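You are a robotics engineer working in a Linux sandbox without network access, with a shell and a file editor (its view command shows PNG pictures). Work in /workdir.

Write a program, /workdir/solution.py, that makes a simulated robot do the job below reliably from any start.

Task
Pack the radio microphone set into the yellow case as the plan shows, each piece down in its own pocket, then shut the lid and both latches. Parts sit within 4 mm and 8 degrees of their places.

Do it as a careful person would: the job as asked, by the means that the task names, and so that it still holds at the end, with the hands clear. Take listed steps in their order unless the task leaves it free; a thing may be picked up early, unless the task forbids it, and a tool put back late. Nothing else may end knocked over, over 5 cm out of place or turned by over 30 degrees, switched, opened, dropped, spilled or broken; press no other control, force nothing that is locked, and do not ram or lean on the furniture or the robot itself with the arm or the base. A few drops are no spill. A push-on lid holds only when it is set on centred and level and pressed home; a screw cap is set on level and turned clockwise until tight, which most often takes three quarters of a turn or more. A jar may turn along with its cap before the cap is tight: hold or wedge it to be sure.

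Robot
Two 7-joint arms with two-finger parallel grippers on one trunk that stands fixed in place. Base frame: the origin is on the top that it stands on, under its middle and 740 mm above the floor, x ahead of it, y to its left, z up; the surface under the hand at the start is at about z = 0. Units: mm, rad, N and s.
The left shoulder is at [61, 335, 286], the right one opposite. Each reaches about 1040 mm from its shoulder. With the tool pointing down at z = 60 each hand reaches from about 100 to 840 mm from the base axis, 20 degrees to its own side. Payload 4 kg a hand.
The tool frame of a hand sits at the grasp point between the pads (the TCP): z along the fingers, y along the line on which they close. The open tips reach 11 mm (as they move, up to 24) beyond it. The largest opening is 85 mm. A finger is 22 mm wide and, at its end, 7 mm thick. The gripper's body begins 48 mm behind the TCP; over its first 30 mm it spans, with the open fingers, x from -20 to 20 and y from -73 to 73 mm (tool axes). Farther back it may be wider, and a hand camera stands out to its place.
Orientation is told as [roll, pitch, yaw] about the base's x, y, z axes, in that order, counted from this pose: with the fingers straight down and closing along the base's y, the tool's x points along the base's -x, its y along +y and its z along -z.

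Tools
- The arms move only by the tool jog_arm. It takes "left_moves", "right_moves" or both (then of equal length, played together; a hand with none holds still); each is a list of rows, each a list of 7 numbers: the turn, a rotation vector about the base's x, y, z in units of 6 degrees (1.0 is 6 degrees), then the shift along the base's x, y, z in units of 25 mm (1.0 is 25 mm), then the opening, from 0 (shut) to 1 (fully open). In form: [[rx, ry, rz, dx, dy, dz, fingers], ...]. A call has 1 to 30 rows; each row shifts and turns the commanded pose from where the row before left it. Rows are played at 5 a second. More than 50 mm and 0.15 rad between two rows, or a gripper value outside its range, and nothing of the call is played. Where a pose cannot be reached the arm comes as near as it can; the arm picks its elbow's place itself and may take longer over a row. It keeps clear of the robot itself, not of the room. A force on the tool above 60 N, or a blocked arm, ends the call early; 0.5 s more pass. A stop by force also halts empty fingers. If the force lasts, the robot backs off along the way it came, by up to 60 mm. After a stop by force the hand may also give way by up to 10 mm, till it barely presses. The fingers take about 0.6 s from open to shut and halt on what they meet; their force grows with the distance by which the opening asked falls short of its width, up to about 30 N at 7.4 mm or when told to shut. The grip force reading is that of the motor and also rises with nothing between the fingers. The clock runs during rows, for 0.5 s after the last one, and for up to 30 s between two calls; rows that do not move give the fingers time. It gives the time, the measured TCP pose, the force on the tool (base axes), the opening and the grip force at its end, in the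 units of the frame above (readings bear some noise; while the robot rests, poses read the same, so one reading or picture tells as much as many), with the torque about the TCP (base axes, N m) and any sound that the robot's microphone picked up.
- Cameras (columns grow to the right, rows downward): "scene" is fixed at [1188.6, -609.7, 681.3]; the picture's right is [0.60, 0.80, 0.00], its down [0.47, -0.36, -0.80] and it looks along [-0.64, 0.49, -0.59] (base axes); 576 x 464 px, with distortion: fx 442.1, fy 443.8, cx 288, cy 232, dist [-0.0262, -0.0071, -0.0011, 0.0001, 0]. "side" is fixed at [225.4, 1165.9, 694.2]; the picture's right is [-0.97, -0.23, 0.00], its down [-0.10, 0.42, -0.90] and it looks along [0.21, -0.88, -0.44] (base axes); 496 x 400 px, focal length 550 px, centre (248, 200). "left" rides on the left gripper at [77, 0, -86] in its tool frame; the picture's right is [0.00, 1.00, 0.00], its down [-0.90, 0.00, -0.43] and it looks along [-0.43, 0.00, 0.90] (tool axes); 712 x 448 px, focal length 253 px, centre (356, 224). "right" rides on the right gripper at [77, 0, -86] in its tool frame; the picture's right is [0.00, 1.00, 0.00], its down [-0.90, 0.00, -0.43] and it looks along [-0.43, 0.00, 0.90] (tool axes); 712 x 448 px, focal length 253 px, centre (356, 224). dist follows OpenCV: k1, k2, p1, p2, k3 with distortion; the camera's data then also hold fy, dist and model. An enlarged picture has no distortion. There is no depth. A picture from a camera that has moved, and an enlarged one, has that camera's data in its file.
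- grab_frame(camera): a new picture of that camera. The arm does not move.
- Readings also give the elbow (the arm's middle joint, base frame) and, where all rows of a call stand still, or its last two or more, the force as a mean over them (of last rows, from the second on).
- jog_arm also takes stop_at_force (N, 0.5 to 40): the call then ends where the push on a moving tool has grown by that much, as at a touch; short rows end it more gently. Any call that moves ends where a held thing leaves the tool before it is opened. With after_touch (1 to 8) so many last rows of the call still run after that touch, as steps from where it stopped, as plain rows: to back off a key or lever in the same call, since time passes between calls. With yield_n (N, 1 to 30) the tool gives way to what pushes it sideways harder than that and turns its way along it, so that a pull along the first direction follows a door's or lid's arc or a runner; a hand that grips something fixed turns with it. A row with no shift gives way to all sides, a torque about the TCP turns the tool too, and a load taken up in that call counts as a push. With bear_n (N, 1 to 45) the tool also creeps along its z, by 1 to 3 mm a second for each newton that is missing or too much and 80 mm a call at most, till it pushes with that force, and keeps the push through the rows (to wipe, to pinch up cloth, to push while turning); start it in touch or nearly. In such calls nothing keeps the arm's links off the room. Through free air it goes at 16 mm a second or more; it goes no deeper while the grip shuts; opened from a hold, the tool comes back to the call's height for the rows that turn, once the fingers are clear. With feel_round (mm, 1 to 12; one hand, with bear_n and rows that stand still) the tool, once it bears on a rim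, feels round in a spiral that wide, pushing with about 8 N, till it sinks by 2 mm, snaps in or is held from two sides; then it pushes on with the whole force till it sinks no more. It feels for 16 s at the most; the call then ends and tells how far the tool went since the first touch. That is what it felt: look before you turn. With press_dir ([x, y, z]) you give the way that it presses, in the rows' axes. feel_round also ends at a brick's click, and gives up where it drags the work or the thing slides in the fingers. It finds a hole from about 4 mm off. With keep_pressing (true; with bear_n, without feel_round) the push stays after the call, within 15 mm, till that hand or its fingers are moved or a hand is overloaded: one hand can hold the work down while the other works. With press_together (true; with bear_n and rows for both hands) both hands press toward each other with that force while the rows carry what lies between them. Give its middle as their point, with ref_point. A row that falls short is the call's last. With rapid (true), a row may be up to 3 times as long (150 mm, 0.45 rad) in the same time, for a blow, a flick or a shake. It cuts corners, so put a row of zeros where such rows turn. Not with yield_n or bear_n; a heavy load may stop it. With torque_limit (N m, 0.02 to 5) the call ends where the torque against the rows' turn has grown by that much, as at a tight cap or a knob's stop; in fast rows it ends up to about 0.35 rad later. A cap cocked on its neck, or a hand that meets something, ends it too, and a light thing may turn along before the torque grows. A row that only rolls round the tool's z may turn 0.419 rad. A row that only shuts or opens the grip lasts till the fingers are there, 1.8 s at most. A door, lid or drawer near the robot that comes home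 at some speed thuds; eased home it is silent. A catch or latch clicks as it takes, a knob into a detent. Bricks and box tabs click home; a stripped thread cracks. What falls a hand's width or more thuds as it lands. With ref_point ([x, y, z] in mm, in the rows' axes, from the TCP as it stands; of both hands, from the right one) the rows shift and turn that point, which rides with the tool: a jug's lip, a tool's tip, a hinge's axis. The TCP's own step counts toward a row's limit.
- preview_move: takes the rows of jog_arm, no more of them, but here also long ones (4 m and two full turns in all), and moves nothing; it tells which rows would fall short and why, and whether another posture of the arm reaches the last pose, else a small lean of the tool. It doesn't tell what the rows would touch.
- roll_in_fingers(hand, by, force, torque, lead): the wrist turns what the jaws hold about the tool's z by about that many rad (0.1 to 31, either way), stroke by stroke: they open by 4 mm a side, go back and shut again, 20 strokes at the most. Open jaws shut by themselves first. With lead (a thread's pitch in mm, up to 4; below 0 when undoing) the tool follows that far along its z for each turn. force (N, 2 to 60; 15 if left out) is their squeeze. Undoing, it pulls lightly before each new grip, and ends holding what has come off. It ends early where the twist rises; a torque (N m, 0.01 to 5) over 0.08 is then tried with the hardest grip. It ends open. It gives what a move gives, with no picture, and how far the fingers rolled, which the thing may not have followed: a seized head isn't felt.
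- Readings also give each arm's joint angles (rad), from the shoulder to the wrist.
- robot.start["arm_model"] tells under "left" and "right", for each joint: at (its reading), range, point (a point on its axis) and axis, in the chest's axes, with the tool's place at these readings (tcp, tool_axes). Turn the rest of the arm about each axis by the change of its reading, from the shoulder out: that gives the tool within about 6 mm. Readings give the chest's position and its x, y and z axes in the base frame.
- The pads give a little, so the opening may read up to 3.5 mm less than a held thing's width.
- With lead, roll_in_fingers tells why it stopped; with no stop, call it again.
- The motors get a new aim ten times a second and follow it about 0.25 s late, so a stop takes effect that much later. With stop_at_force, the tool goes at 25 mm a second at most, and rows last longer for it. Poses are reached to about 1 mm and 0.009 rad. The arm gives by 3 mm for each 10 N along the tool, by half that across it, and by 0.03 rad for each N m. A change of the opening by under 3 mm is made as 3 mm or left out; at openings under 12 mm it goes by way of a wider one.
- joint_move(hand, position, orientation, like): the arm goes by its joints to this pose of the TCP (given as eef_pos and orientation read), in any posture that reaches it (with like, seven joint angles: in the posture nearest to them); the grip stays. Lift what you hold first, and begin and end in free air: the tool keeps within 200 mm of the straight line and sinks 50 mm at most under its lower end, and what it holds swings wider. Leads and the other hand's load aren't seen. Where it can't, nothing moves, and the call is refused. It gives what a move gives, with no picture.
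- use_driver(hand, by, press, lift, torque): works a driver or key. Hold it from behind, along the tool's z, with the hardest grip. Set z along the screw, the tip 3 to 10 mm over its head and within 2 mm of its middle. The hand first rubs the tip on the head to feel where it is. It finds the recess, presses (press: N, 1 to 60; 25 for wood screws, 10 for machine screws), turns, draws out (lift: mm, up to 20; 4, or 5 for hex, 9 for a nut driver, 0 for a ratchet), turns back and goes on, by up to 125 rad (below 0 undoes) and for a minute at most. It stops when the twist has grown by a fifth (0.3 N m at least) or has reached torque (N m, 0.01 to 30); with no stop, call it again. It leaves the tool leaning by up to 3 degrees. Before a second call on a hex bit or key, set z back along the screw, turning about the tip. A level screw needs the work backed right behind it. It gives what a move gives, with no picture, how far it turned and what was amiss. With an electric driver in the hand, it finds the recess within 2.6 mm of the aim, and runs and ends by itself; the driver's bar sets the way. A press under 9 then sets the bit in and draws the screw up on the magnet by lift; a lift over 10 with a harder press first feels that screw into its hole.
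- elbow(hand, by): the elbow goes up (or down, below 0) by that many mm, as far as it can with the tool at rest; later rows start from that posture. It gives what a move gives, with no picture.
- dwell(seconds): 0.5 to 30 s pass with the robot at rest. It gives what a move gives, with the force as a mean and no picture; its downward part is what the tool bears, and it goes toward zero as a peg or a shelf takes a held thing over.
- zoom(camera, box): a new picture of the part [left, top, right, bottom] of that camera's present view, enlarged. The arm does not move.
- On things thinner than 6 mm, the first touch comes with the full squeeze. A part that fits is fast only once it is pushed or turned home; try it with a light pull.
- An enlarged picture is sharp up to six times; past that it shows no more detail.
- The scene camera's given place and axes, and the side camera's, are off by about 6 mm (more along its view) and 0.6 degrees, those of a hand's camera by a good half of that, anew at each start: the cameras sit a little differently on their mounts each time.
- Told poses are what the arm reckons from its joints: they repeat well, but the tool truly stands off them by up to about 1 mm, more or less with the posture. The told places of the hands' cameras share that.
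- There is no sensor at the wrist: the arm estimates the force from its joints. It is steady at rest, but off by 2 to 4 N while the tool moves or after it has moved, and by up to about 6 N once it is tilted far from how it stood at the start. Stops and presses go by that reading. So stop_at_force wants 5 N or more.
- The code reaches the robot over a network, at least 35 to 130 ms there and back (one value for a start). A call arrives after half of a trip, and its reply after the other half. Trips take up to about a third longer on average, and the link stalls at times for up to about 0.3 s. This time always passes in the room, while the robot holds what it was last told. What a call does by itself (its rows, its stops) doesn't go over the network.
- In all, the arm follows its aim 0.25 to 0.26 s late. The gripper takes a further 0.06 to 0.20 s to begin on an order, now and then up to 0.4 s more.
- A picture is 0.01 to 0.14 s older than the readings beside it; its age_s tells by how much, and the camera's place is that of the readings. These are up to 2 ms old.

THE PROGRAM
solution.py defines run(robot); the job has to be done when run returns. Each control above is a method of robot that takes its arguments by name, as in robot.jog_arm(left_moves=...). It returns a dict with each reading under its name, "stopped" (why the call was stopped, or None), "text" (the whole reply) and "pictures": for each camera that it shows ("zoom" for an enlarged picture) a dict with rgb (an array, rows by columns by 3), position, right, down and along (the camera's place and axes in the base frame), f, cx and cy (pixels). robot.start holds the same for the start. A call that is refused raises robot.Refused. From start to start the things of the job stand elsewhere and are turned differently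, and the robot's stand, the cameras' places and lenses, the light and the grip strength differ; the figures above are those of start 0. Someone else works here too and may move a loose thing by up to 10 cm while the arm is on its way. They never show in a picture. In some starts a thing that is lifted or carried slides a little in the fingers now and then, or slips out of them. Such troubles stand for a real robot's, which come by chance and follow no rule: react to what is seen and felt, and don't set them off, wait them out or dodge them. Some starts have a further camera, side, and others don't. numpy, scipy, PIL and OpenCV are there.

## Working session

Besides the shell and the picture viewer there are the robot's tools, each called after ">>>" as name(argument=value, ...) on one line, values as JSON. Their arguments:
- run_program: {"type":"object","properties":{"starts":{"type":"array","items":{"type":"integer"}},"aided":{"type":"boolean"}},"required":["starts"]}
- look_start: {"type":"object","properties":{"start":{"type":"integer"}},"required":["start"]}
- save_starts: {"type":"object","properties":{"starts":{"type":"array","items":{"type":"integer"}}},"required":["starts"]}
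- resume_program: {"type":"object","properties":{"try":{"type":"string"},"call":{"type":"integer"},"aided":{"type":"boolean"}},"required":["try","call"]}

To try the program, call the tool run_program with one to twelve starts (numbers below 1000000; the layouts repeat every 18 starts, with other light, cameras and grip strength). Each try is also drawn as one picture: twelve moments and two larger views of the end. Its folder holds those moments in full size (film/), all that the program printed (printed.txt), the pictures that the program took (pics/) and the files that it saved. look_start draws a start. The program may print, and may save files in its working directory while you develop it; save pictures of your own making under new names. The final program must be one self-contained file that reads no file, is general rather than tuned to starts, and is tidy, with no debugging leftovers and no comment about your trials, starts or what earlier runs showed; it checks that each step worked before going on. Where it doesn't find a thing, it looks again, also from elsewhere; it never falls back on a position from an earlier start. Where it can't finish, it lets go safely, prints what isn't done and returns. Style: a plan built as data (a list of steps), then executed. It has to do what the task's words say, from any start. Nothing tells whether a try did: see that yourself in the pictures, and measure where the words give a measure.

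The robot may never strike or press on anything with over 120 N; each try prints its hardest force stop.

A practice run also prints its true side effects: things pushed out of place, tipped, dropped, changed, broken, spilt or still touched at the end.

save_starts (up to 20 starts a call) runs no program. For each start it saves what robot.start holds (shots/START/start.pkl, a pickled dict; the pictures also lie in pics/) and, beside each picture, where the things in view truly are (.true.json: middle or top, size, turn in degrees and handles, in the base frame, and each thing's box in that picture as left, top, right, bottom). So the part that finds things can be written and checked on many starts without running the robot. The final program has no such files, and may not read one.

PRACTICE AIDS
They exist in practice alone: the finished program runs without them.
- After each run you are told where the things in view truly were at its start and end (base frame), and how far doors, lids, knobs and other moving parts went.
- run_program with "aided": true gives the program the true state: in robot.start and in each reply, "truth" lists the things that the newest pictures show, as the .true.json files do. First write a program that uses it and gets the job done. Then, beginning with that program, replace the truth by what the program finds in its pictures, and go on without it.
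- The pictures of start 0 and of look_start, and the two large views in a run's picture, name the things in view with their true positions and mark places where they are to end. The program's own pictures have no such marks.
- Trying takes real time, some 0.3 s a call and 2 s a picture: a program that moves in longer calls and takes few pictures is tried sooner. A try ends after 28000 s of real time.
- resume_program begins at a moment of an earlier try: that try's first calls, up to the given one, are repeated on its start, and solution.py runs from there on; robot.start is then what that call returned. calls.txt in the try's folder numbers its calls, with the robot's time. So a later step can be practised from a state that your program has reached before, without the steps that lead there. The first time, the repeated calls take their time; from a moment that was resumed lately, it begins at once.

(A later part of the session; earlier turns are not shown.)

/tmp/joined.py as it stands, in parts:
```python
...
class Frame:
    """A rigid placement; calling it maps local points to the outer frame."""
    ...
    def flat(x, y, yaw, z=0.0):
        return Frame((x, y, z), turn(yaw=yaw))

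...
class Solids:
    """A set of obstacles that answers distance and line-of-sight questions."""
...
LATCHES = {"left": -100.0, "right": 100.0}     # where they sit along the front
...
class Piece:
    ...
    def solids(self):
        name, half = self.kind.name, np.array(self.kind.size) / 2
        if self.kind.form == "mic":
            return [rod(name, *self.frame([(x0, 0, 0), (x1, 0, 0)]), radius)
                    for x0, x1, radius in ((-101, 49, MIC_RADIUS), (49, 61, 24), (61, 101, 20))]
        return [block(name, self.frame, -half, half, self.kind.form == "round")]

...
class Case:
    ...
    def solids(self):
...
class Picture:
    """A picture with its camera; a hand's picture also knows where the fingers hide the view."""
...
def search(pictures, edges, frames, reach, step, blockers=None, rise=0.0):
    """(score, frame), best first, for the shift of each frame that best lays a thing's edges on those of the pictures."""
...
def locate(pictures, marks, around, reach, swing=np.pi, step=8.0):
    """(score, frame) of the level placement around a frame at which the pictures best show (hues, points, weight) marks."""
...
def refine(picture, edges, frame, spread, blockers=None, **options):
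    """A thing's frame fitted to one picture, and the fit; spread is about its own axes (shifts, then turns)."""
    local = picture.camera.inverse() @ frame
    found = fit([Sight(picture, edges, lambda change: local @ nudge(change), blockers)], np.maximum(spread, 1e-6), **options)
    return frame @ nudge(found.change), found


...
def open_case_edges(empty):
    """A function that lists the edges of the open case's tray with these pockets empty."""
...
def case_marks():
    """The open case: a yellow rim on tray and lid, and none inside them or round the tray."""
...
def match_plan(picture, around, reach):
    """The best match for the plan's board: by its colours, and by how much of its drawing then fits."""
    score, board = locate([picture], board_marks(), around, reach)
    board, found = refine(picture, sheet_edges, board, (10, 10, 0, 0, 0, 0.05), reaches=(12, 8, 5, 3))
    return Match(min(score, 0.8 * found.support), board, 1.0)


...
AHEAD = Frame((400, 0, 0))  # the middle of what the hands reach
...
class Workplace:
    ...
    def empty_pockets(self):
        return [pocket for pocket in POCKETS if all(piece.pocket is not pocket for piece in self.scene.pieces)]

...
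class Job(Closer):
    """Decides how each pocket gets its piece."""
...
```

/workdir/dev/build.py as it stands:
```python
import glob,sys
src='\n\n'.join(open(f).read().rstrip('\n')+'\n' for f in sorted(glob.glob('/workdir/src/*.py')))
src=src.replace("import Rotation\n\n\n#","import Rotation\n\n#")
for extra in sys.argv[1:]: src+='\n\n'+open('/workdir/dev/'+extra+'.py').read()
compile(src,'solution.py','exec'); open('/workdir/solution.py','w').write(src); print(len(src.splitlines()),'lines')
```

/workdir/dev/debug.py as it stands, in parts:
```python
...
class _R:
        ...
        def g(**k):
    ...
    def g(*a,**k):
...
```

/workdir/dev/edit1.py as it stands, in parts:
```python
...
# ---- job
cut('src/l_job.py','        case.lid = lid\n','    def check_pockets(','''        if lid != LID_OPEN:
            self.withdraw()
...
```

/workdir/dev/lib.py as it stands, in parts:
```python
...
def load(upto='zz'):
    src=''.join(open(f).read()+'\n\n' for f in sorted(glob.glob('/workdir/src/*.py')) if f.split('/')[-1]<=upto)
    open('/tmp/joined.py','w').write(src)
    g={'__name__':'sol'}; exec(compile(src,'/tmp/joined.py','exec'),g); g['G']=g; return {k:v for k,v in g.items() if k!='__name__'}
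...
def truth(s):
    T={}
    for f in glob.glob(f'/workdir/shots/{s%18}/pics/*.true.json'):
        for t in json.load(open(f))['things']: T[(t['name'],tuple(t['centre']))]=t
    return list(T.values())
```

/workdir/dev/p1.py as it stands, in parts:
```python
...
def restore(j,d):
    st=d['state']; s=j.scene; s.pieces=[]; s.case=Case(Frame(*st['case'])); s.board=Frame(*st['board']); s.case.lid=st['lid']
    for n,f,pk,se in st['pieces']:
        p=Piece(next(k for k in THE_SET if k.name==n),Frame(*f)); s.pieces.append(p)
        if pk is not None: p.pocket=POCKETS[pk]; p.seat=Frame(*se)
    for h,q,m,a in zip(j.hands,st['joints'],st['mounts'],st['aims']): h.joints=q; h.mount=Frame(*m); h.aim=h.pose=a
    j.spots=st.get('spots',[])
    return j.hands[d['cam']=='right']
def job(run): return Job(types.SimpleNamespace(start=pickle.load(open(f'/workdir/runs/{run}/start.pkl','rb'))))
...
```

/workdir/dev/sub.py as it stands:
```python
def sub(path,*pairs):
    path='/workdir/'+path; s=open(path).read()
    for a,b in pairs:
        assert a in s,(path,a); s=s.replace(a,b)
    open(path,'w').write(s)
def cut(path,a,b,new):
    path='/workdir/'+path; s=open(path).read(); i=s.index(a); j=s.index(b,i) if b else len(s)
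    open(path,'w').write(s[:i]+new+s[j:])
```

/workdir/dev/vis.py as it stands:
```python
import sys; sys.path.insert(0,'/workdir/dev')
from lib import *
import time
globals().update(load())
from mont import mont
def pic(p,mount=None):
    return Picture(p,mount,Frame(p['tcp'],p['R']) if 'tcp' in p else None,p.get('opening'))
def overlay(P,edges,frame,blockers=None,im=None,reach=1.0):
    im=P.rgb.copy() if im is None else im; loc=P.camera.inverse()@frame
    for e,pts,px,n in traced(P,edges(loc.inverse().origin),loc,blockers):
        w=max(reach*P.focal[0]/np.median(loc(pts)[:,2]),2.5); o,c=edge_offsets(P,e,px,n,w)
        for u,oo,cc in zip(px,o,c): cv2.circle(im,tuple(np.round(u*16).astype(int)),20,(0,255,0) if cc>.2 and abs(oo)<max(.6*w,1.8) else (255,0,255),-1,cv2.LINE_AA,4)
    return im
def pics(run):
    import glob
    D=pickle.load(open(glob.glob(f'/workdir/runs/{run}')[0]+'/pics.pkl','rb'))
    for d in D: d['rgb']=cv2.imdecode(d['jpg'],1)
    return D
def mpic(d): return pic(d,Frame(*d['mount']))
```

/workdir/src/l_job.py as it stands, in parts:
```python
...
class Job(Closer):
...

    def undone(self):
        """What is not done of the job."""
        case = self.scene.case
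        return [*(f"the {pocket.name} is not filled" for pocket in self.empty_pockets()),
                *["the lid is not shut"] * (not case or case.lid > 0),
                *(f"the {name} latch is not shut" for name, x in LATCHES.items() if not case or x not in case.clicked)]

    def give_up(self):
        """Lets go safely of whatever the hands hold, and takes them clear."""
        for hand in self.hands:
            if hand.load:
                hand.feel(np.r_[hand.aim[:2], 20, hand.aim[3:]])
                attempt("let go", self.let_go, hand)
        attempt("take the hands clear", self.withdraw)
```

```bash
cd /workdir/dev && sed -n '75,100p' ../src/e_pictures.py; grep -n '"yellow"' ../src/*.py | cut -c1-200
```

```text
    def channel(self, name):
        """The log of the brightness ("light"), or how strongly each pixel has one of HUES (0 to 1)."""
        if name not in self.cache:
            rgb = self.colours()
            if name == "light":
                self.cache[name] = np.log(rgb.mean(2) + 0.05)
            else:
                if "hsv" not in self.cache:
                    self.cache["hsv"] = cv2.split(cv2.cvtColor(rgb, cv2.COLOR_RGB2HSV))
                hue, saturation, value = self.cache["hsv"]
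                middle, spread = HUES[name]
                vivid = np.clip((saturation * value / (value + 0.04) - 0.12) / 0.45, 0, 1)
                self.cache[name] = vivid * np.exp(-0.5 * (((hue - middle + 180) % 360 - 180) / spread) ** 4)
        return self.cache[name]

    def slopes(self, name, blur):
        """A channel's gradient, scaled so that a strong edge gives 1 at any blur."""
        key = (name, round(blur, 1))
        if key not in self.cache:
            smooth = cv2.GaussianBlur(self.channel(name), (0, 0), blur)
            gain = np.float32(2.5 * np.hypot(blur, 1.1) / STRONG_EDGE.get(name, STRONG_EDGE["tint"]))
            self.cache[key] = np.dstack(np.gradient(smooth)[::-1]) * gain
        return self.cache[key]


def sample(image, pixels):
../src/e_pictures.py:3:HUES = {"red": (1, 13), "orange": (27, 9), "gold": (42, 12), "yellow": (51, 9), "green": (130, 32), "blue": (219, 20)}
../src/f_outlines.py:116:    foot = loop_edge(oblong(0, 0, FOAM_TOP, 314.6, 234.8), "yellow", -1, 5.0, 6)
../src/f_outlines.py:117:    crown = loop_edge(oblong(0, 0, RIM - 1, 317, 236.5), "yellow", -1, 5.0, 6)
../src/f_outlines.py:131:    outline = silhouette(bevelled(np.array([165, 125, 55.0]), 3.0) + 55 * UP, eye, "yellow", 1, 6.0)
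../src/f_outlines.py:152:    return [(["yellow"], ring(323, 243, RIM), 1.0), (["yellow"], crest.round(), 0.3),
../src/f_outlines.py:153:            (["yellow"], ring(275, 195, RIM), -0.7), (["yellow"], ring(375, 295, 0), -0.3)]
../src/f_outlines.py:175:    return [loop_edge(on_sheet(oblong(0, 0, 0, 314, 234)), "yellow", -1, 10.0, 10),
../src/g_finding.py:170:        return shift_scores(picture, latch_edges, frame, shifts, 1.5).max() - sample(picture.channel("yellow"), picture.project(frame(top))).mean()
```

```bash
cd /workdir/dev && cat > a13.py <<'E'
from p1 import *
import glob
S=pickle.load(open('/workdir/out/shut.pkl','rb'))
O=[]
for run in ('024_start45','022_start38','024_start36','022_start50'):
    D=pickle.load(open(f'/workdir/runs/{run}/pics.pkl','rb'))
    for i,d in enumerate(D):
        if d['tag'] in('insert','watch_load','check_pockets') and i%2: d['rgb']=cv2.imdecode(d['jpg'],1); O.append((run,i,d))
    del D
J=job('024_start45')
for hue in ((51,9),(57,15),(60,18)):
    G['HUES']['yellow']=hue; R=[]
    for run,i,d in S:
        P=mpic(d); c=Frame(*d['state']['case'])
        f0=search([P],shut_case_edges,[c@Frame.flat(0,0,y) for y in np.radians(np.arange(-6,7,2))],24,4)[0][1]
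        f,found=refine(P,shut_case_edges,f0,(4,4,0,0,0,.03)); R.append(found.support)
    print(hue,'shut',np.sort(R)[:6].round(2))
    R=[]
    for run,i,d in O:
        h=restore(J,d); P=mpic(d); t=[t for t in d['truth'] if t['name']=='yellow case']
        if not t: continue
        f,found=refine(P,open_case_edges(J.empty_pockets()),J.scene.case.frame,(2,2,.7,.003,.003,4/300),Solids(J.scene.solids()),reaches=np.geomspace(4,1,4))
        R.append((found.support,np.linalg.norm((f.origin-t[0]['centre'])[:2])))
    print('  open',np.mean(R,0).round(3),np.min(R,0).round(2),np.max(R,0).round(2))
    R=[]
    for s in range(0,18,2):
        st=pickle.load(open(f'/workdir/shots/{s}/start.pkl','rb')); j=Job(types.SimpleNamespace(start=st)); T=truth(s)
        Ps=[h.first_picture for h in j.hands]+[Picture(st['pictures'][n]) for n in st['pictures'] if n not in('left','right')]
        sc,f=max((locate([p],case_marks(),AHEAD,800) for p in Ps),key=lambda g:g[0]); b=max((match_plan(p,AHEAD,900) for p in Ps),key=lambda m:m.score)
        c=[t for t in T if t['name']=='yellow case'][0]; q=[t for t in T if 'plan' in t['name']][0]
        R.append(f"{sc:.2f}/{np.linalg.norm((f.origin-c['centre'])[:2]):.0f} {b.score:.2f}/{np.linalg.norm((b.frame.origin-q['centre'])[:2]):.0f}")
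    print('  ',' | '.join(R),flush=True)
E
python a13.py; cd ..; for k in windshield "spare cell" "red belt" "blue belt" "lapel tin" "mains" "receiver" "red micro" "blue micro"; do echo -n "$k: "; grep -hE "sits +#[0-9]+ \w+ $k" runs/02[24]_*/log.txt | sed -E 's/.* ([01]\.[0-9]+) shown.*/\1/' | sort -n | head -5 | tr '\n' ' '; echo -n " | track "; grep -hE "track +#[0-9]+ $k" runs/02[24]_*/log.txt | sed -E 's/.* ([01]\.[0-9]+) shown.*/\1/' | sort -n | head -5 | tr '\n' ' ';  echo -n " | held "; grep -hE "see_held +#[0-9]+ $k" runs/02[24]_*/log.txt | sed -E 's/.* ([01]\.[0-9]+) shown.*/\1/' | sort -n | head -8 | tr '\n' ' '; echo; done
```

```text
(51, 9) shut [0.38 0.6  0.6  0.73 0.96 0.98]
  open [0.748 1.874] [0.   0.37] [1.   4.12]
windshield: 0.65 0.66 0.66 0.68 0.68  | track 0.87 0.87 0.88 0.88 0.88  | held 0.00 0.00 0.00 0.01 0.06 0.07 0.52 0.62 
spare cell: 0.56 0.57 0.62 0.62 0.63  | track 0.73 0.73 0.73 0.73 0.73  | held 0.26 0.52 0.52 0.53 0.53 0.54 0.54 0.59 
red belt: 0.73 0.73 0.83 0.85 0.86  | track 0.92 0.92 0.92 0.92 0.92  | held 0.85 0.87 0.88 0.88 0.88 0.89 0.89 0.89 
blue belt: 0.69 0.73 0.79 0.82 0.88  | track 0.92 0.92 0.92 0.92 0.92  | held 0.79 0.80 0.80 0.80 0.80 0.80 0.81 0.81 
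lapel tin: 0.31 0.72 0.75 0.75 0.75  | track 0.07 0.57 0.58 0.61 0.62  | held 0.56 0.61 0.67 0.67 0.70 0.70 0.70 0.71 
mains: 0.86 0.86 0.87 0.87 0.87  | track 0.71 0.80 0.81 0.84 0.84  | held 0.45 0.50 0.60 0.81 0.81 0.81 0.81 0.81 
receiver: 0.58 0.60 0.61 0.63 0.64  | track 0.69 0.75 0.77 0.77 0.78  | held 0.69 0.69 0.73 0.79 0.80 0.80 0.82 0.83 
red micro: 0.76 0.76 0.76 0.76 0.76  | track 0.79 0.81 0.81 0.82 0.82  | held 0.72 0.72 0.73 0.73 0.73 0.74 0.75 0.75 
blue micro: 0.79 0.79 0.80 0.80 0.80  | track 0.86 0.86 0.89 0.89 0.89  | held 0.12 0.78 0.78 0.79 0.79 0.79 0.81 0.81 Traceback (most recent call last):
  File "/workdir/dev/a13.py", line 30, in <module>
    c=[t for t in T if t['name']=='yellow case'][0]; q=[t for t in T if 'plan' in t['name']][0]
                                                       ~~~~~~~~~~~~~~~~~~~~~~~~~~~~~~~~~~~~~^^^
IndexError: list index out of range
```

```bash
cd /workdir/dev && sed -i "s/q=\[t for t in T if 'plan' in t\['name'\]\]\[0\]/q=([t for t in T if 'plan' in t['name']]+[dict(centre=(470,-580,0))])[0]/" a13.py && python a13.py
```

```text
(51, 9) shut [0.38 0.6  0.6  0.73 0.96 0.98]
  open [0.748 1.874] [0.   0.37] [1.   4.12]
   1.13/23 0.80/6 | 1.15/14 0.77/9 | 1.03/25 0.72/4 | 1.09/19 0.64/16 | 1.02/25 0.80/3 | 1.14/28 0.77/20 | 0.97/26 0.68/22 | 1.12/20 0.65/67 | 1.17/8 0.69/2
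(57, 15) shut [0.96 0.98 0.98 0.98 0.99 0.99]
  open [0.753 1.874] [0.   0.37] [1.   4.12]
   1.06/23 0.80/6 | 1.10/14 0.77/9 | 0.98/25 0.72/4 | 1.00/19 0.64/16 | 1.02/19 0.80/3 | 1.07/28 0.77/20 | 0.91/26 0.68/22 | 1.06/20 0.65/67 | 1.09/8 0.69/2
(60, 18) shut [0.97 0.98 0.98 0.98 0.99 0.99]
  open [0.757 1.871] [0.   0.37] [1.   4.12]
   1.03/23 0.80/6 | 1.07/14 0.77/9 | 0.95/25 0.72/4 | 0.97/19 0.64/16 | 1.00/19 0.80/3 | 1.04/28 0.77/20 | 0.88/26 0.68/22 | 1.03/20 0.65/67 | 1.06/8 0.69/2
```

```bash
cd /workdir && sed -i 's/"yellow": (51, 9)/"yellow": (57, 15)/' src/e_pictures.py && grep -E "^(16[5-9]|17[0-3]) " runs/024_start48/moves.txt | cut -c1-200; grep -h -A2 "fingers   31 ->" runs/02[24]_*/log.txt | grep -E "fingers   31" | cut -d']' -f2- | tr '\n' ';'; grep -E "^(168|169|170)\b" runs/024_start48/calls.txt | cut -c1-300
```

```text
166 261.9 jog_arm left 9 pos [248.1  77.5  48.3] err [-0.2  0.2  1.5] open 70.4 F [0.1, 0.0, -0.9] {'stop_at_force': 8.0} None ['feel']
168 264.3 jog_arm left 1 pos [248.1  77.9  48.9] err [-0.2  0.6  2.1] open 32.8 F [-0.3, 0.0, 0.3] {} None ['fingers']
170 266.3 jog_arm left 1 pos [247.7  77.7  47.8] err [-0.6  0.4  1. ] open 70.8 F [0.3, 0.4, -0.5] {} None ['fingers']
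172 268.9 jog_arm left 5 pos [248.2  78.2 123.4] err [-0.1  0.9  1.6] open 70.8 F [-0.7, 1.2, -0.2] {} None ['take']
 fingers   31 -> 32.8 4.9 ; fingers   31 -> 32.8 5.2 ; fingers   31 -> 32.3 4.4 ; fingers   31 -> 32.3 3.8 ; fingers   31 -> 31.2 4.1 ; fingers   31 -> 32.0 3.4 ; fingers   31 -> 32.0 3.4 ; fingers   31 -> 32.5 3.2 ; fingers   31 -> 31.6 3.7 ; fingers   31 -> 32.4 3.8 ; fingers   31 -> 33.1 4.4 ; fingers   31 -> 33.1 3.1 ; fingers   31 -> 33.3 4.7 ; fingers   31 -> 32.9 3.8 ; fingers   31 -> 32.8 3.9 ; fingers   31 -> 32.8 3.2 ; fingers   31 -> 32.8 3.5 ; fingers   31 -> 32.8 4.7 ; fingers   31 -> 34.4 12.7 ; fingers   31 -> 34.4 11.5 ; fingers   31 -> 32.4 3.7 ; fingers   31 -> 32.4 3.7 ; fingers   31 -> 30.8 6.4 ; fingers   31 -> 32.9 9.2 ; fingers   31 -> 32.3 4.0 ; fingers   31 -> 32.6 4.7 ; fingers   31 -> 32.4 4.4 ; fingers   31 -> 33.1 4.3 ; fingers   31 -> 32.9 3.2 ; fingers   31 -> 33.1 7.3 ; fingers   31 -> 32.8 5.3 ; fingers   31 -> 32.9 4.4 ; fingers   31 -> 32.6 4.0 ; fingers   31 -> 33.2 4.8 ; fingers   31 -> 32.4 3.6 ; fingers   31 -> 40.4 0.6 ; fingers   31 -> 32.8 3.5 ; fingers   31 -> 33.2 4.2 ; fingers   31 -> 32.0 6.1 ; fingers   31 -> 32.4 5.9 ;168 264.3 s jog_arm
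169 265.4 s dwell
170 266.3 s jog_arm
```

```bash
cd /workdir && ls runs | head -20; python - <<'E'
import glob,pickle,json,os
for r in sorted(glob.glob('/workdir/runs/00*'))+sorted(glob.glob('/workdir/runs/01[0-4]*')):
    out=[]
    if os.path.exists(r+'/pics.pkl'):
        try: D=pickle.load(open(r+'/pics.pkl','rb'))
        except Exception as e: continue
        for n in('red vocal microphone','blue vocal microphone'):
            seq=[]
            for d in D:
                for t in d.get('truth') or []:
                    if t['name']==n and 52<t['centre'][2]<56 and (not seq or seq[-1]!=t.get('tilt')): seq.append(t.get('tilt'))
            out.append(seq)
    print(r.split('/')[-1],out)
E
grep -n "MIC_ROLLS" -B6 -A6 src/d_grasps.py
```

```text
002_start7
003_start4
004_start4
005_start4
006_start4
007_start0
008_start0
009_start0
010_start0
010_start12
011_start4
012_start4
013_start4
014_start4
015_start4
016_start4
017_start1
017_start2
018_start18
018_start19
002_start7 []
003_start4 [[], []]
004_start4 [[], []]
005_start4 [[], [15, 48, 42]]
006_start4 [[], []]
007_start0 [[], []]
008_start0 [[], []]
009_start0 [[], []]
010_start0 [[], []]
010_start12 [[], []]
011_start4 [[15], [11]]
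012_start4 [[], []]
013_start4 [[], []]
014_start4 [[13], [15]]
47-    if piece.turns:
48-        return fallen_grasps(piece)
49-    kind = piece.kind
50-    length, width, height = kind.size
51-    twists, rolls = (0,), (0,)
52-    if kind.form == "mic":
53:        centre, below, rolls = (15, 0, 0), 6, MIC_ROLLS
54-        sides = [(heading, 2 * MIC_RADIUS - 1, 0) for heading in (0, 180)]
55-    elif kind.form == "round":
56-        centre, below = (0, 0, height / 2 - (23 if kind is WINDSHIELD else 12)), 11
57-        sides = [(heading, width, 0) for heading in range(0, 360, 30)]
58-    else:
59-        centre, below, sides = (0, 0, height / 2 - 13), 13, [(0, width, 0), (180, width, 0)]
--
68-
69-
70-def seats(case, pocket, either_way):
71-    """The ways a piece fits its pocket: with its print reading as on the plan, or either way."""
72-    kind, place = pocket.kinds[0], case @ seat(pocket)
73-    if kind.form == "mic":
74:        return [Target(place @ Frame(axes=turn(roll)), FOAM_TOP + 1, 0.0) for roll in MIC_ROLLS]
75-    return [Target(place @ Frame.flat(0, 0, np.radians(angle)), FOAM_TOP + 1, 9.0 * bool(angle and kind.text))
76-            for angle in range(0, 360, 180 if kind.form == "box" else 90) if either_way or not (angle and kind.text)]
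77-
78-
79-def taking(piece, grasp):
80-    """The tool's pose at which it takes a piece."""
```

```bash
cd /workdir && python dev/build.py drops debug
```

```text
2560 lines
```

>>> run_program(starts=[41,46,51,38], aided=true)

```text
start 41: the simulator could not run this start; take another

start 46: the program ran to its end; ended at 4359 s after 2167 calls; force stops 0; side effects: none; picture: runs/025_start46/film.png
truly, at the start (base frame, mm): yellow case middle [396.0, -99.0, 31.0], turned 135.0 degrees; radio receiver middle [511.0, -391.0, 32.0], turned -48.0 degrees; mains adapter middle [180.0, 186.0, 28.0], turned -45.0 degrees; lapel tin middle [81.0, -73.0, 26.0], turned 100.0 degrees; red belt pack middle [130.0, 128.0, 33.0], turned 109.0 degrees; blue belt pack middle [570.0, -19.0, 33.0], turned 30.0 degrees; spare cell middle [600.0, -186.0, 29.0], turned 110.0 degrees; spare cell middle [402.0, 129.0, 29.0], turned 53.0 degrees; windshield middle [674.0, -284.0, 30.0], turned -21.0 degrees; windshield middle [194.0, 39.0, 30.0], turned -100.0 degrees; red vocal microphone middle [736.0, -189.0, 19.0], turned -35.0 degrees; blue vocal microphone middle [293.0, 218.0, 19.0], turned 141.0 degrees; packing plan middle [436.0, -549.0, 133.0], turned 133.0 degrees; yellow case lid middle [267.0, -228.0, 183.0], turned to 100.0 degrees (shut 0.0, open 100.0); yellow case right latch middle [445.0, 91.0, 23.0], turned to 70.0 degrees (shut 0.0, open 70.0); yellow case left latch middle [586.0, -50.0, 23.0], turned to 70.0 degrees (shut 0.0, open 70.0)
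truly, at the end (base frame, mm): yellow case middle [396.0, -99.0, 31.0], turned 135.0 degrees; radio receiver middle [396.0, -207.0, 58.0], turned 135.0 degrees; mains adapter middle [310.0, -121.0, 54.0], turned 135.0 degrees; red belt pack middle [461.0, -193.0, 59.0], turned 135.0 degrees; blue belt pack middle [404.0, -139.0, 59.0], turned 135.0 degrees; spare cell middle [304.0, -37.0, 55.0], turned 134.0 degrees; spare cell middle [351.0, -84.0, 55.0], turned 135.0 degrees; windshield middle [539.0, -122.0, 56.0], turned -53.0 degrees; windshield middle [334.0, 8.0, 56.0], turned -59.0 degrees; red vocal microphone middle [447.0, -106.0, 54.0], turned -44.0 degrees; blue vocal microphone middle [427.0, -11.0, 54.0], turned 135.0 degrees; packing plan middle [436.0, -549.0, 133.0], turned 133.0 degrees
truly, parts that move: yellow case lid turns from 0 (shut) to 100 (open) degrees: 100 at the start, -0 to 100 on the way, -0 at the end; yellow case right latch turns from 0 (shut) to 70 (open) degrees: 70 at the start, 0 to 70 on the way, 0 at the end; yellow case left latch turns from 0 (shut) to 70 (open) degrees: 70 at the start, 0 to 70 on the way, 0 at the end
fill the rear microphone pocket if that is easy: injected
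free the right hand: the red microphone has slipped out of the fingers
fill the front microphone pocket if that is easy: injected
free the left hand: the blue microphone has slipped out of the fingers
fill the right windshield pocket if that is easy: injected
free the left hand: the windshield has slipped out of the fingers
park a hand: the right hand has no clear way
park a hand: the right hand has no clear way
fill the left windshield pocket if that is easy: injected
free the right hand: the windshield has slipped out of the fingers
fill the adapter pocket if that is easy: injected
free the right hand: the mains adapter has slipped out of the fingers
fill the tin pocket if that is easy: injected
free the left hand: the lapel tin has slipped out of the fingers
fill the outer cell pocket if that is easy: injected
free the left hand: the spare cell has slipped out of the fingers
fill the inner cell pocket if that is easy: injected
free the right hand: the spare cell has slipped out of the fingers
fill the outer belt pack pocket if that is easy: injected
free the right hand: the red belt pack has slipped out of the fingers
fill the outer belt pack pocket if that is easy: the left hand was stopped (stopped in row 10 (left hand): the held thing left the tool; the commanded pose is now the measured one)
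free the left hand: the red belt pack has slipped out of the fingers
fill the inner belt pack pocket if that is easy: injected
free the right hand: the blue belt pack has slipped out of the fingers
fill the inner belt pack pocket if that is easy: the right hand was stopped (stopped in row 5 (right hand): the held thing left the tool; the commanded pose is now the measured one)
free the right hand: the blue belt pack has slipped out of the fingers
The set is packed, and the lid and both latches are shut.

start 51: the program ran to its end; ended at 10557 s after 4917 calls; force stops 0; side effects: radio set wind on the floor; picture: runs/025_start51/film.png
truly, at the start (base frame, mm): yellow case middle [400.0, -98.0, 31.0], turned 135.0 degrees; radio receiver middle [506.0, -346.0, 32.0], turned -81.0 degrees; mains adapter middle [176.0, 40.0, 28.0], turned -4.0 degrees; lapel tin middle [41.0, 195.0, 26.0], turned -4.0 degrees; red belt pack middle [250.0, 80.0, 33.0], turned -177.0 degrees; blue belt pack middle [616.0, -468.0, 33.0], turned -61.0 degrees; spare cell middle [720.0, -172.0, 29.0], turned -130.0 degrees; spare cell middle [111.0, 89.0, 29.0], turned 3.0 degrees; windshield middle [632.0, -93.0, 30.0], turned 63.0 degrees; windshield middle [419.0, 145.0, 30.0], turned -55.0 degrees; red vocal microphone middle [669.0, -318.0, 19.0], turned -45.0 degrees; blue vocal microphone middle [248.0, 215.0, 19.0], turned 138.0 degrees; yellow case lid middle [271.0, -226.0, 183.0], turned to 100.0 degrees (shut 0.0, open 100.0); yellow case right latch middle [450.0, 92.0, 23.0], turned to 70.0 degrees (shut 0.0, open 70.0); yellow case left latch middle [591.0, -49.0, 23.0], turned to 70.0 degrees (shut 0.0, open 70.0)
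truly, at the end (base frame, mm): yellow case middle [400.0, -98.0, 31.0], turned 135.0 degrees; radio receiver middle [506.0, -346.0, 32.0], turned -81.0 degrees; mains adapter middle [176.0, 40.0, 28.0], turned -4.0 degrees; lapel tin middle [41.0, 195.0, 26.0], turned -4.0 degrees; red belt pack middle [250.0, 80.0, 33.0], turned -177.0 degrees; blue belt pack middle [616.0, -468.0, 33.0], turned -61.0 degrees; spare cell middle [720.0, -172.0, 29.0], turned -130.0 degrees; spare cell middle [111.0, 89.0, 29.0], turned 3.0 degrees; windshield middle [706.0, 143.0, -710.0], turned -125.0 degrees; windshield middle [339.0, 7.0, 56.0], turned -46.0 degrees; red vocal microphone middle [450.0, -105.0, 54.0], turned -45.0 degrees; blue vocal microphone middle [484.0, 34.0, 33.0], turned 134.0 degrees; small carton middle [-170.0, -14.0, 30.0], turned 140.0 degrees; packing plan middle [438.0, -599.0, 133.0], turned 138.0 degrees; gaffer tape roll middle [-49.0, -120.0, 24.0], turned 135.0 degrees; yellow case lid middle [271.0, -227.0, 183.0], turned to 100.0 degrees (shut 0.0, open 100.0)
truly, parts that move: yellow case lid turns from 0 (shut) to 100 (open) degrees: 100 at the start, 100 to 100 on the way, 100 at the end; yellow case right latch turns from 0 (shut) to 70 (open) degrees: 70 at the start, 70 to 70 on the way, 70 at the end; yellow case left latch turns from 0 (shut) to 70 (open) degrees: 70 at the start, 70 to 70 on the way, 70 at the end
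take up its working posture
park a hand: the left hand has no clear way
park a hand: the left hand has no clear way
check the pockets: the left arm cannot take up its working posture
park a hand: the left hand has no clear way
park a hand: the left hand has no clear way
recover: the left arm cannot take up its working posture
park a hand: the left hand has no clear way
park a hand: the left hand has no clear way
check the pockets: the left arm cannot take up its working posture
park a hand: the left hand has no clear way
park a hand: the left hand has no clear way
recover: the left arm cannot take up its working posture
park a hand: the left hand has no clear way
park a hand: the left hand has no clear way
check the pockets: the left arm cannot take up its working posture
park a hand: the left hand has no clear way
park a hand: the left hand has no clear way
recover: the left arm cannot take up its working posture
park a hand: the left hand has no clear way
park a hand: the left hand has no clear way
check the pockets: the left arm cannot take up its working posture
park a hand: the left hand has no clear way
park a hand: the left hand has no clear way
recover: the left arm cannot take up its working posture
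park a hand: the left hand has no clear way
park a hand: the left hand has no clear way
check the pockets: the left arm cannot take up its working posture
park a hand: the left hand has no clear way
park a hand: the left hand has no clear way
recover: the left arm cannot take up its working posture
park a hand: the left hand has no clear way
park a hand: the left hand has no clear way
check the pockets: the left arm cannot take up its working posture
park a hand: the left hand has no clear way
park a hand: the left hand has no clear way
recover: the left arm cannot take up its working posture
park a hand: the left hand has no clear way
park a hand: the left hand has no clear way
take the hands clear: the left arm cannot take up its working posture
Traceback (most recent call last):
  File "solution.py", line 2545, in run
    _run(_R(robot))
    ~~~~^^^^^^^^^^^
  File "solution.py", line 2454, in run
    print(f"Not done: could not {step.name}", *job.undone(), sep="; ")
                                               ~~~~~~~~~~^^
  File "solution.py", line 2406, in undone
    *["the lid is not shut"] * (not case or case.lid > 0),
     ~~~~~~~~~~~~~~~~~~~~~~~~^~~~~~~~~~~~~~~~~~~~~~~~~~~~
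TypeError: can't multiply sequence by non-int of type 'numpy.bool'

start 38: the program ran to its end; ended at 3459 s after 1717 calls; force stops 0; side effects: none; picture: runs/025_start38/film.png
truly, at the start (base frame, mm): yellow case middle [426.0, -107.0, 31.0], turned 134.0 degrees; radio receiver middle [579.0, -425.0, 32.0], turned 70.0 degrees; mains adapter middle [246.0, 64.0, 28.0], turned -48.0 degrees; lapel tin middle [-3.0, 176.0, 26.0], turned 136.0 degrees; red belt pack middle [93.0, 108.0, 33.0], turned 156.0 degrees; blue belt pack middle [643.0, -301.0, 33.0], turned 134.0 degrees; spare cell middle [515.0, -378.0, 29.0], turned 59.0 degrees; spare cell middle [316.0, 128.0, 29.0], turned -124.0 degrees; windshield middle [656.0, -221.0, 30.0], turned 107.0 degrees; windshield middle [150.0, 212.0, 30.0], turned 81.0 degrees; red vocal microphone middle [742.0, -204.0, 19.0], turned -47.0 degrees; blue vocal microphone middle [314.0, 251.0, 19.0], turned 132.0 degrees; yellow case lid middle [295.0, -235.0, 183.0], turned to 100.0 degrees (shut 0.0, open 100.0); packing plan middle [423.0, -542.0, 133.0], turned 135.0 degrees; yellow case right latch middle [477.0, 82.0, 23.0], turned to 70.0 degrees (shut 0.0, open 70.0); yellow case left latch middle [617.0, -61.0, 23.0], turned to 70.0 degrees (shut 0.0, open 70.0)
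truly, at the end (base frame, mm): yellow case middle [426.0, -108.0, 31.0], turned 134.0 degrees; radio receiver middle [610.0, -362.0, 32.0], turned -46.0 degrees; mains adapter middle [339.0, -126.0, 54.0], turned 133.0 degrees; lapel tin middle [289.0, -76.0, 52.0], turned 134.0 degrees; red belt pack middle [487.0, -202.0, 59.0], turned 134.0 degrees; blue belt pack middle [403.0, -177.0, 54.0], turned 134.0 degrees; spare cell middle [380.0, -93.0, 55.0], turned 134.0 degrees; spare cell middle [334.0, -45.0, 55.0], turned 134.0 degrees; windshield middle [365.0, -2.0, 56.0], turned -163.0 degrees; windshield middle [238.0, 231.0, 30.0], turned 124.0 degrees; red vocal microphone middle [475.0, -116.0, 54.0], turned -45.0 degrees; blue vocal microphone middle [457.0, -20.0, 54.0], turned 134.0 degrees; packing plan middle [423.0, -542.0, 133.0], turned 135.0 degrees; yellow case lid middle [295.0, -235.0, 183.0], turned to 100.0 degrees (shut 0.0, open 100.0)
truly, parts that move: yellow case lid turns from 0 (shut) to 100 (open) degrees: 100 at the start, 100 to 100 on the way, 100 at the end; yellow case right latch turns from 0 (shut) to 70 (open) degrees: 70 at the start, 70 to 70 on the way, 70 at the end; yellow case left latch turns from 0 (shut) to 70 (open) degrees: 70 at the start, 70 to 70 on the way, 70 at the end
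hield pocket: the fingers touched something at the blue belt pack
fill the left windshield pocket: the fingers touched something at the blue belt pack
fill the left windshield pocket: the fingers touched something at the blue belt pack
fill the left windshield pocket: the fingers touched something at the blue belt pack
fill the left windshield pocket: the fingers touched something at the blue belt pack
raise a hand: the left hand has no clear way
fill the left windshield pocket: the fingers touched something at the blue belt pack
fill the receiver pocket: the fingers touched something at the blue belt pack
fill the receiver pocket: the fingers touched something at the blue belt pack
fill the receiver pocket: the fingers touched something at the blue belt pack
fill the receiver pocket: the fingers touched something at the blue belt pack
fill the receiver pocket: the fingers touched something at the blue belt pack
fill the receiver pocket: the fingers touched something at the blue belt pack
raise a hand: the right hand has no clear way
fill the inner belt pack pocket: the fingers touched something at the blue belt pack
fill the inner belt pack pocket: the fingers touched something at the blue belt pack
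fill the inner belt pack pocket: the fingers touched something at the blue belt pack
fill the inner belt pack pocket: the fingers touched something at the blue belt pack
fill the inner belt pack pocket: the fingers touched something at the blue belt pack
fill the inner belt pack pocket: the fingers touched something at the blue belt pack
check the pockets: the fingers touched something at the blue belt pack
check the pockets: the fingers touched something at the blue belt pack
check the pockets: the fingers touched something at the blue belt pack
check the pockets: the fingers touched something at the blue belt pack
check the pockets: the fingers touched something at the blue belt pack
check the pockets: the fingers touched something at the blue belt pack
Traceback (most recent call last):
  File "solution.py", line 2545, in run
    _run(_R(robot))
    ~~~~^^^^^^^^^^^
  File "solution.py", line 2454, in run
    print(f"Not done: could not {step.name}", *job.undone(), sep="; ")
                                               ~~~~~~~~~~^^
  File "solution.py", line 2406, in undone
    *["the lid is not shut"] * (not case or case.lid > 0),
     ~~~~~~~~~~~~~~~~~~~~~~~~^~~~~~~~~~~~~~~~~~~~~~~~~~~~
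TypeError: can't multiply sequence by non-int of type 'numpy.bool'
```

```bash
cd /workdir/dev && python - <<'E'
from sub import *
cut('src/l_job.py','    def undone(self):','    def give_up','''    def undone(self):
        """What is not done of the job."""
        case = self.scene.case or Case(AHEAD)
        faults = [f"the {pocket.name} is not filled" for pocket in self.empty_pockets()]
        if case.lid > 0:
            faults.append("the lid is not shut")
        return faults + [f"the {name} latch is not shut" for name, x in LATCHES.items() if x not in case.clicked]

''')
E
cd ..; grep -nE "SETBACK|STOP|HEARD|REFUSED|NONE|DROP|FALLEN ->|GONE|BEAR|make_room|stage|choose|swing_out" runs/025_start51/log.txt | cut -c1-175 | head -70
```

```text
1:[5 12s] swing_out  
2:[10 25s] swing_out  
50:[96 165s] choose red microphone right [ 677. -333.  112.] [ 15.  -2. 315.] w29.0 twist 0.0 tcost 0 legs 1 
55:[118 201s] DROP red microphone [-23. -74.]
56:[118 201s] insert SETBACK injected
58:[119 201s] watch_load SETBACK the red microphone has slipped out of the fingers
65:[145 253s] inspect   FALLEN -> red microphone turns 3 pocket None lean 1 err [1.6 0.7 0.8] -0.5 tilt 105 cpu 41.3
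66:[146 253s] choose red microphone right [ 499. -161.  156.] [  0.  12. 215.] w29.0 twist 0.0 tcost -3 legs 1 cpu 4.7
73:[169 320s] set_down stage at [ 671. -319.   19.] up [0. 0. 1.] 
74:[169 320s] restage stage True red microphone cpu 5.3
80:[192 370s] inspect   FALLEN -> red microphone turns 0 pocket None lean 2 err [ 1.2 -0.1  0. ] -0.4 tilt 120 cpu 42.3
81:[193 370s] choose red microphone right [ 659. -306.  114.] [-15.  -9. 318.] w29.0 twist 0.0 tcost 0 legs 4 
94:[230 460s] choose blue microphone left [248. 227. 113.] [  15.  -14. -226.] w29.0 twist 0.0 tcost 0 legs 1 
100:[251 489s] DROP blue microphone [  36. -112.]
101:[251 489s] insert SETBACK injected
103:[252 489s] watch_load SETBACK the blue microphone has slipped out of the fingers
111:[278 541s] inspect   FALLEN -> red microphone turns 3 pocket rear microphone pocket lean 15 err [ 1.2 -0.6 -0.5] -0.5 tilt 135 cpu 67.8
120:[304 617s] inspect   FALLEN -> red microphone turns 3 pocket rear microphone pocket lean 15 err [ 1.2 -0.6 -0.5] -0.5 tilt 135 cpu 74.7
129:[329 683s] inspect   FALLEN -> red microphone turns 3 pocket rear microphone pocket lean 15 err [ 1.2 -0.6 -0.5] -0.5 tilt 135 cpu 75.2
136:[346 743s] inspect   FALLEN -> red microphone turns 3 pocket rear microphone pocket lean 15 err [ 1.2 -0.6 -0.5] -0.5 tilt 135 cpu 70.6
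143:[374 831s] inspect   FALLEN -> red microphone turns 3 pocket rear microphone pocket lean 15 err [ 1.2 -0.6 -0.5] -0.5 tilt 135 cpu 39.0
151:[387 880s] swing_out  
153:[391 886s] survey SETBACK not found: blue microphone
161:[414 936s] inspect   FALLEN -> blue microphone turns 3 pocket None lean 14 err [2.4 1.4 6.3] -1.4 tilt 100 cpu 74.8
162:[414 936s] choose NONE cpu 2.2
163:[414 936s] choose NONE cpu 2.2
164:[414 936s] restage stage False blue microphone cpu 4.3
165:[414 936s] choose NONE 
166:[415 936s] choose windshield right [422. 145. 123.] [  0.  -0. 123.] w42 twist 0.0 tcost 0 legs 1 cpu 2.9
169:[423 978s]   STOP jog_arm stopped in row 1 (right hand): the held thing left the tool; the commanded pose is now the measured one
172:[437 1002s] DROP windshield [147. -63.]
173:[437 1002s] insert SETBACK injected
175:[438 1002s] watch_load SETBACK the windshield has slipped out of the fingers
182:[464 1055s] inspect   FALLEN -> windshield turns 3 pocket None lean 95 err [ 0.6 -1.2 -1.1] 179.1 tilt 94 cpu 8.3
183:[469 1083s] choose windshield right [371.  -3. 152.] [  0. -45. 117.] w42.0 twist 0.0 tcost -3 legs 4 cpu 11.1
190:[493 1123s] set_down stage at [252. 216.  30.] up [0. 0. 1.] 
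191:[493 1123s] restage stage True windshield cpu 11.6
197:[510 1146s] inspect   FALLEN -> windshield turns 0 pocket None lean 0 err [ 2.3 -0.1 -0. ] 177.4 tilt 0 cpu 8.1
198:[511 1146s] choose windshield right [252. 215. 123.] [  0.   0. 231.] w42 twist 0.0 tcost 0 legs 1 cpu 2.8
210:[547 1204s] choose windshield right [634. -94. 123.] [ -0.   0. 362.] w42 twist 0.0 tcost 0 legs 4 
214:[565 1242s]   HEARD thud
216:[570 1248s] DROP windshield [ -73. -135.]
217:[570 1248s] insert SETBACK injected
219:[571 1248s] watch_load SETBACK the windshield has slipped out of the fingers
227:[601 1304s] inspect   FALLEN -> windshield turns 3 pocket right windshield pocket lean 0 err [ 1.2 -1.3 -0. ] -179.5 tilt 0 cpu 7.2
228:[601 1304s] visit SETBACK no hand gets a view of the place
230:[605 1316s] visit SETBACK no hand gets a view of the place
233:[610 1327s] inspect   FALLEN -> windshield turns 3 pocket right windshield pocket lean 0 err [ 1.2 -1.3 -0. ] -179.5 tilt 0 cpu 4.9
240:[635 1374s] inspect   FALLEN -> windshield turns 3 pocket right windshield pocket lean 0 err [ 1.2 -1.3 -0. ] -179.5 tilt 0 cpu 7.5
245:[653 1419s] inspect   FALLEN -> windshield turns 3 pocket right windshield pocket lean 0 err [ 1.2 -1.3 -0. ] -179.5 tilt 0 cpu 7.0
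246:[653 1419s] visit SETBACK no hand gets a view of the place
247:[653 1419s] visit SETBACK no hand gets a view of the place
248:[653 1419s] visit SETBACK no hand gets a view of the place
249:[653 1419s] visit SETBACK no hand gets a view of the place
250:[653 1419s] inspect   FALLEN -> windshield turns 3 pocket right windshield pocket lean 0 err [ 1.2 -1.3 -0. ] -179.5 tilt 0 
257:[683 1482s] inspect   FALLEN -> windshield turns 3 pocket right windshield pocket lean 0 err [ 1.2 -1.3 -0. ] -179.5 tilt 0 cpu 6.9
262:[697 1513s] inspect   FALLEN -> windshield turns 3 pocket right windshield pocket lean 0 err [ 1.2 -1.3 -0. ] -179.5 tilt 0 cpu 7.2
265:[709 1548s] swing_out  
273:[741 1615s] inspect   FALLEN -> windshield turns 3 pocket right windshield pocket lean 0 err [ 1.2 -1.3 -0. ] -179.5 tilt 0 cpu 7.8
280:[764 1671s] inspect   FALLEN -> windshield turns 3 pocket right windshield pocket lean 0 err [ 1.2 -1.3 -0. ] -179.5 tilt 0 cpu 8.0
281:[764 1671s] survey SETBACK not found: windshield
290:[798 1745s] inspect   FALLEN -> windshield turns 3 pocket right windshield pocket lean 0 err [ 1.2 -1.3 -0. ] -179.5 tilt 0 cpu 8.2
293:[806 1766s] visit SETBACK no hand gets a view of the place
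297:[820 1801s] inspect   FALLEN -> windshield turns 3 pocket right windshield pocket lean 0 err [ 1.2 -1.3 -0. ] -179.5 tilt 0 cpu 9.4
303:[841 1846s] inspect   FALLEN -> windshield turns 3 pocket right windshield pocket lean 0 err [ 1.2 -1.3 -0. ] -179.5 tilt 0 cpu 8.2
309:[863 1904s] inspect   FALLEN -> windshield turns 3 pocket right windshield pocket lean 0 err [ 1.2 -1.3 -0. ] -179.5 tilt 0 cpu 7.0
314:[879 1948s] inspect   FALLEN -> windshield turns 3 pocket right windshield pocket lean 0 err [ 1.2 -1.3 -0. ] -179.5 tilt 0 cpu 8.3
318:[895 1986s] visit SETBACK no hand gets a view of the place
322:[905 2012s] inspect   FALLEN -> windshield turns 3 pocket right windshield pocket lean 0 err [ 1.2 -1.3 -0. ] -179.5 tilt 0 cpu 10.2
327:[938 2116s] swing_out  
```

```bash
cd /workdir; n=$(grep -n "DROP blue belt" runs/025_start38/log.txt | cut -d: -f1); tail -n +$n runs/025_start38/log.txt | grep -vE "visit|see_case" | cut -c1-190 | head -36; grep -c DROP runs/025_start38/log.txt; sed -n 1,46p src/d_grasps.py
```

```text
[1218 2230s] DROP blue belt pack [-33.   5.]
[1218 2230s] insert SETBACK injected
[1219 2230s] see_held   #162 blue belt pack 0.08 shown 0.43 moved [-0.7 -0.8 -0.3] [ 0.2 -0.2 -0.1] err [ 12.6  18.  101.2] -25.4 tilt 30 sq 36.2 
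[1219 2230s] watch_load SETBACK the blue belt pack has slipped out of the fingers
[1223 2239s] recover  
[1240 2266s] match_fallen   FALLEN #[164, 165, 166] blue belt pack near [ 432. -150.   68.] 0.72 shown 1.00 [ 431. -151.   77.] up [ 0.15 -0.48  0.87] err [-0.2 -1.7  0.3] 0.0 tilt 30 cpu 17
[1240 2266s] inspect   FALLEN -> blue belt pack turns 3 pocket None lean 30 err [-0.2 -1.7  0.3] 0.0 tilt 30 cpu 17.4
[1240 2266s] choose NONE cpu 4.5
[1240 2266s] choose NONE cpu 4.5
[1240 2266s] restage stage False blue belt pack cpu 9.0
[1240 2266s] choose NONE cpu 12.0
[1241 2266s] choose receiver right [ 435. -226.  177.] [  0. -24. 134.] w42.0 twist 0.0 tcost -4 legs 1 cpu 2.3
[1244 2300s] track   #167 receiver 3.7 0.73 shown 0.88 err [-1.5 -1.7 -0. ] 0.1 tilt 0 
[1248 2305s] feel   short 0.7 [-0.  -0.3  0.6] F [-0.3  1.7  1.8] 
[1250 2308s] fingers   0 -> 41.9 45.0 
[1257 2323s] see_held   #168 receiver 0.43 shown 0.84 moved [-0.9 -1.1  1.5] [-0.   0.1  0.1] err [-1.  -2.3 -0. ] -0.3 tilt 0 sq 44.8 
[1260 2331s] feel   short 3.1 [-0.4  0.4  3. ] F [1.5 2.5 0.5] 
[1264 2336s] set_down stage at [ 610. -364.   32.] up [0. 0. 1.] 
[1264 2336s] restage stage True receiver cpu 15.7
[1264 2336s] make_room True cpu 15.7
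[1273 2352s] match   #170 receiver 0.73 [ 609. -364.   32.] err [-1.2 -2.2 -0. ] 179.7 tilt 0 
[1273 2352s] read_label   [0.13 0.94] 
[1274 2352s] choose blue belt pack right [ 419. -160.  163.] [ -9.  12. 207.] w58.0 twist 0.0 tcost -3 legs 4 cpu 9.6
[1277 2367s] track   #171 blue belt pack GONE 0.20 shown 1.00 err [27.5 25.9 23.3] -15.1 tilt 124 
[1277 2367s] review SETBACK not where it was: blue belt pack
[1284 2379s] recover  
[1302 2412s] match_fallen   FALLEN #[173, 174, 175] blue belt pack near [ 403. -178.   68.] 0.73 shown 0.87 [ 402. -179.   54.] up [ 0.01 -0.82 -0.57] err [-1.1 -1.8  0. ] -0.2 tilt 124 cpu 
[1302 2412s] inspect   FALLEN -> blue belt pack turns 3 pocket None lean 125 err [-1.1 -1.8  0. ] -0.2 tilt 124 cpu 19.9
[1303 2412s] choose blue belt pack right [ 406. -175.  160.] [ -0.  12. 224.] w58.0 twist 0.0 tcost 17 legs 1 cpu 19.4
[1306 2447s] track   #176 blue belt pack 0.7 0.83 shown 1.00 err [-0.4 -1.7  0. ] 0.1 tilt 124 
[1309 2452s] feel   short 7.1 [0.1 1.  7.1] F [0.  2.1 2.3] 
[1311 2454s] take SETBACK the fingers touched something at the blue belt pack
[1319 2472s] recover  
[1320 2472s] choose blue belt pack left [ 403. -179.  159.] [   0.    0. -316.] w58.0 twist 0.0 tcost 17 legs 1 cpu 16.3
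[1324 2499s] track   #177 blue belt pack 1.5 0.81 shown 0.80 err [-0.4 -0.2  0. ] -0.2 tilt 124 
[1327 2503s] feel   short 7.3 [-0.2 -0.7  7.3] F [ 0.5 -3.1  3.5] 
9
# ---------------------------------------------------------------- choosing how to take and place a piece

HOVER = 75.0            # how far above its grasp the hand looks at a piece, and how far it lifts it
CARRY_BOTTOM = 104.0    # the height of a carried piece's underside over the case
LET_GO = 8.0            # how much wider than the piece the fingers open where they set it down
TILTS = np.radians([0, 12, -12, 24, -24, 35, -35, 45, -45])

Grasp = namedtuple("Grasp", "frame width twist cost")   # the closing fingers turn the piece by twist
Target = namedtuple("Target", "frame floor cost")       # the finger tips have to stay above floor
Transfer = namedtuple("Transfer", "hand piece grasp target opening rise")


def grasp_at(centre, heading, tilt, width, below):
    """The tool frame whose pads straddle a point and reach that far below it."""
    axes = turn(pitch=tilt, yaw=heading) @ DOWN
    beyond = (below - 11 * abs(np.sin(tilt))) / np.cos(tilt)
    return Frame(centre - axes[:, 2] * (tip_reach(width) - beyond), axes)


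def fallen_grasps(piece):
    """The ways to take a piece however it lies, in its own frame."""
    kind, up = piece.kind, piece.frame.axes[2]
    size = np.array([2 * MIC_RADIUS - 1] * 3 if kind.form == "mic" else kind.size, float)
    if kind.form == "box":
        sides = [(across, width) for across, width in zip(np.eye(3), size) if width <= WIDEST_GRIP]
    else:
        axis = np.eye(3)[0 if kind.form == "mic" else 2]
        level = unit(np.cross(axis, up + 1e-6))
        sides = [(spin(angle * axis) @ level, size[1]) for angle in np.radians(range(0, 180, 30))]
        sides = [side for side in sides if abs(side[0] @ up) < 0.3] + [(axis, size[2])] * (kind.form == "round")
    found = []
    for (side, width), sign, tilt, short in itertools.product(sides, (1, -1), TILTS, (-6, 2, 10)):
        if abs(side @ up) < 0.72:
            across = sign * side
            along = spin(tilt * across) @ unit(across * (up @ across) - up)
            axes = np.c_[np.cross(across, along), across, along]
            depth = max(short, np.abs(along) @ size / 2 - 42 + short)
            for aside in (0, 12, -12) if piece.turns > 2 else (0,):
                tip = (15.0 * (kind.form == "mic"), 0, 0) + axes @ (aside, 0, -depth)
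                cost = (tilt / 0.6) ** 2 + 3 * abs(side @ up) + short / 3 + abs(aside) / 6 + 2 + 5 * (kind is WINDSHIELD and width > size[1])
                found.append(Grasp(Frame(tip - along * tip_reach(width), axes), width, 0.0, cost))
    return found


def grasps(piece, awkward):
    """The ways to take a piece from above, in its own frame; awkward ones turn it on the table first."""
```

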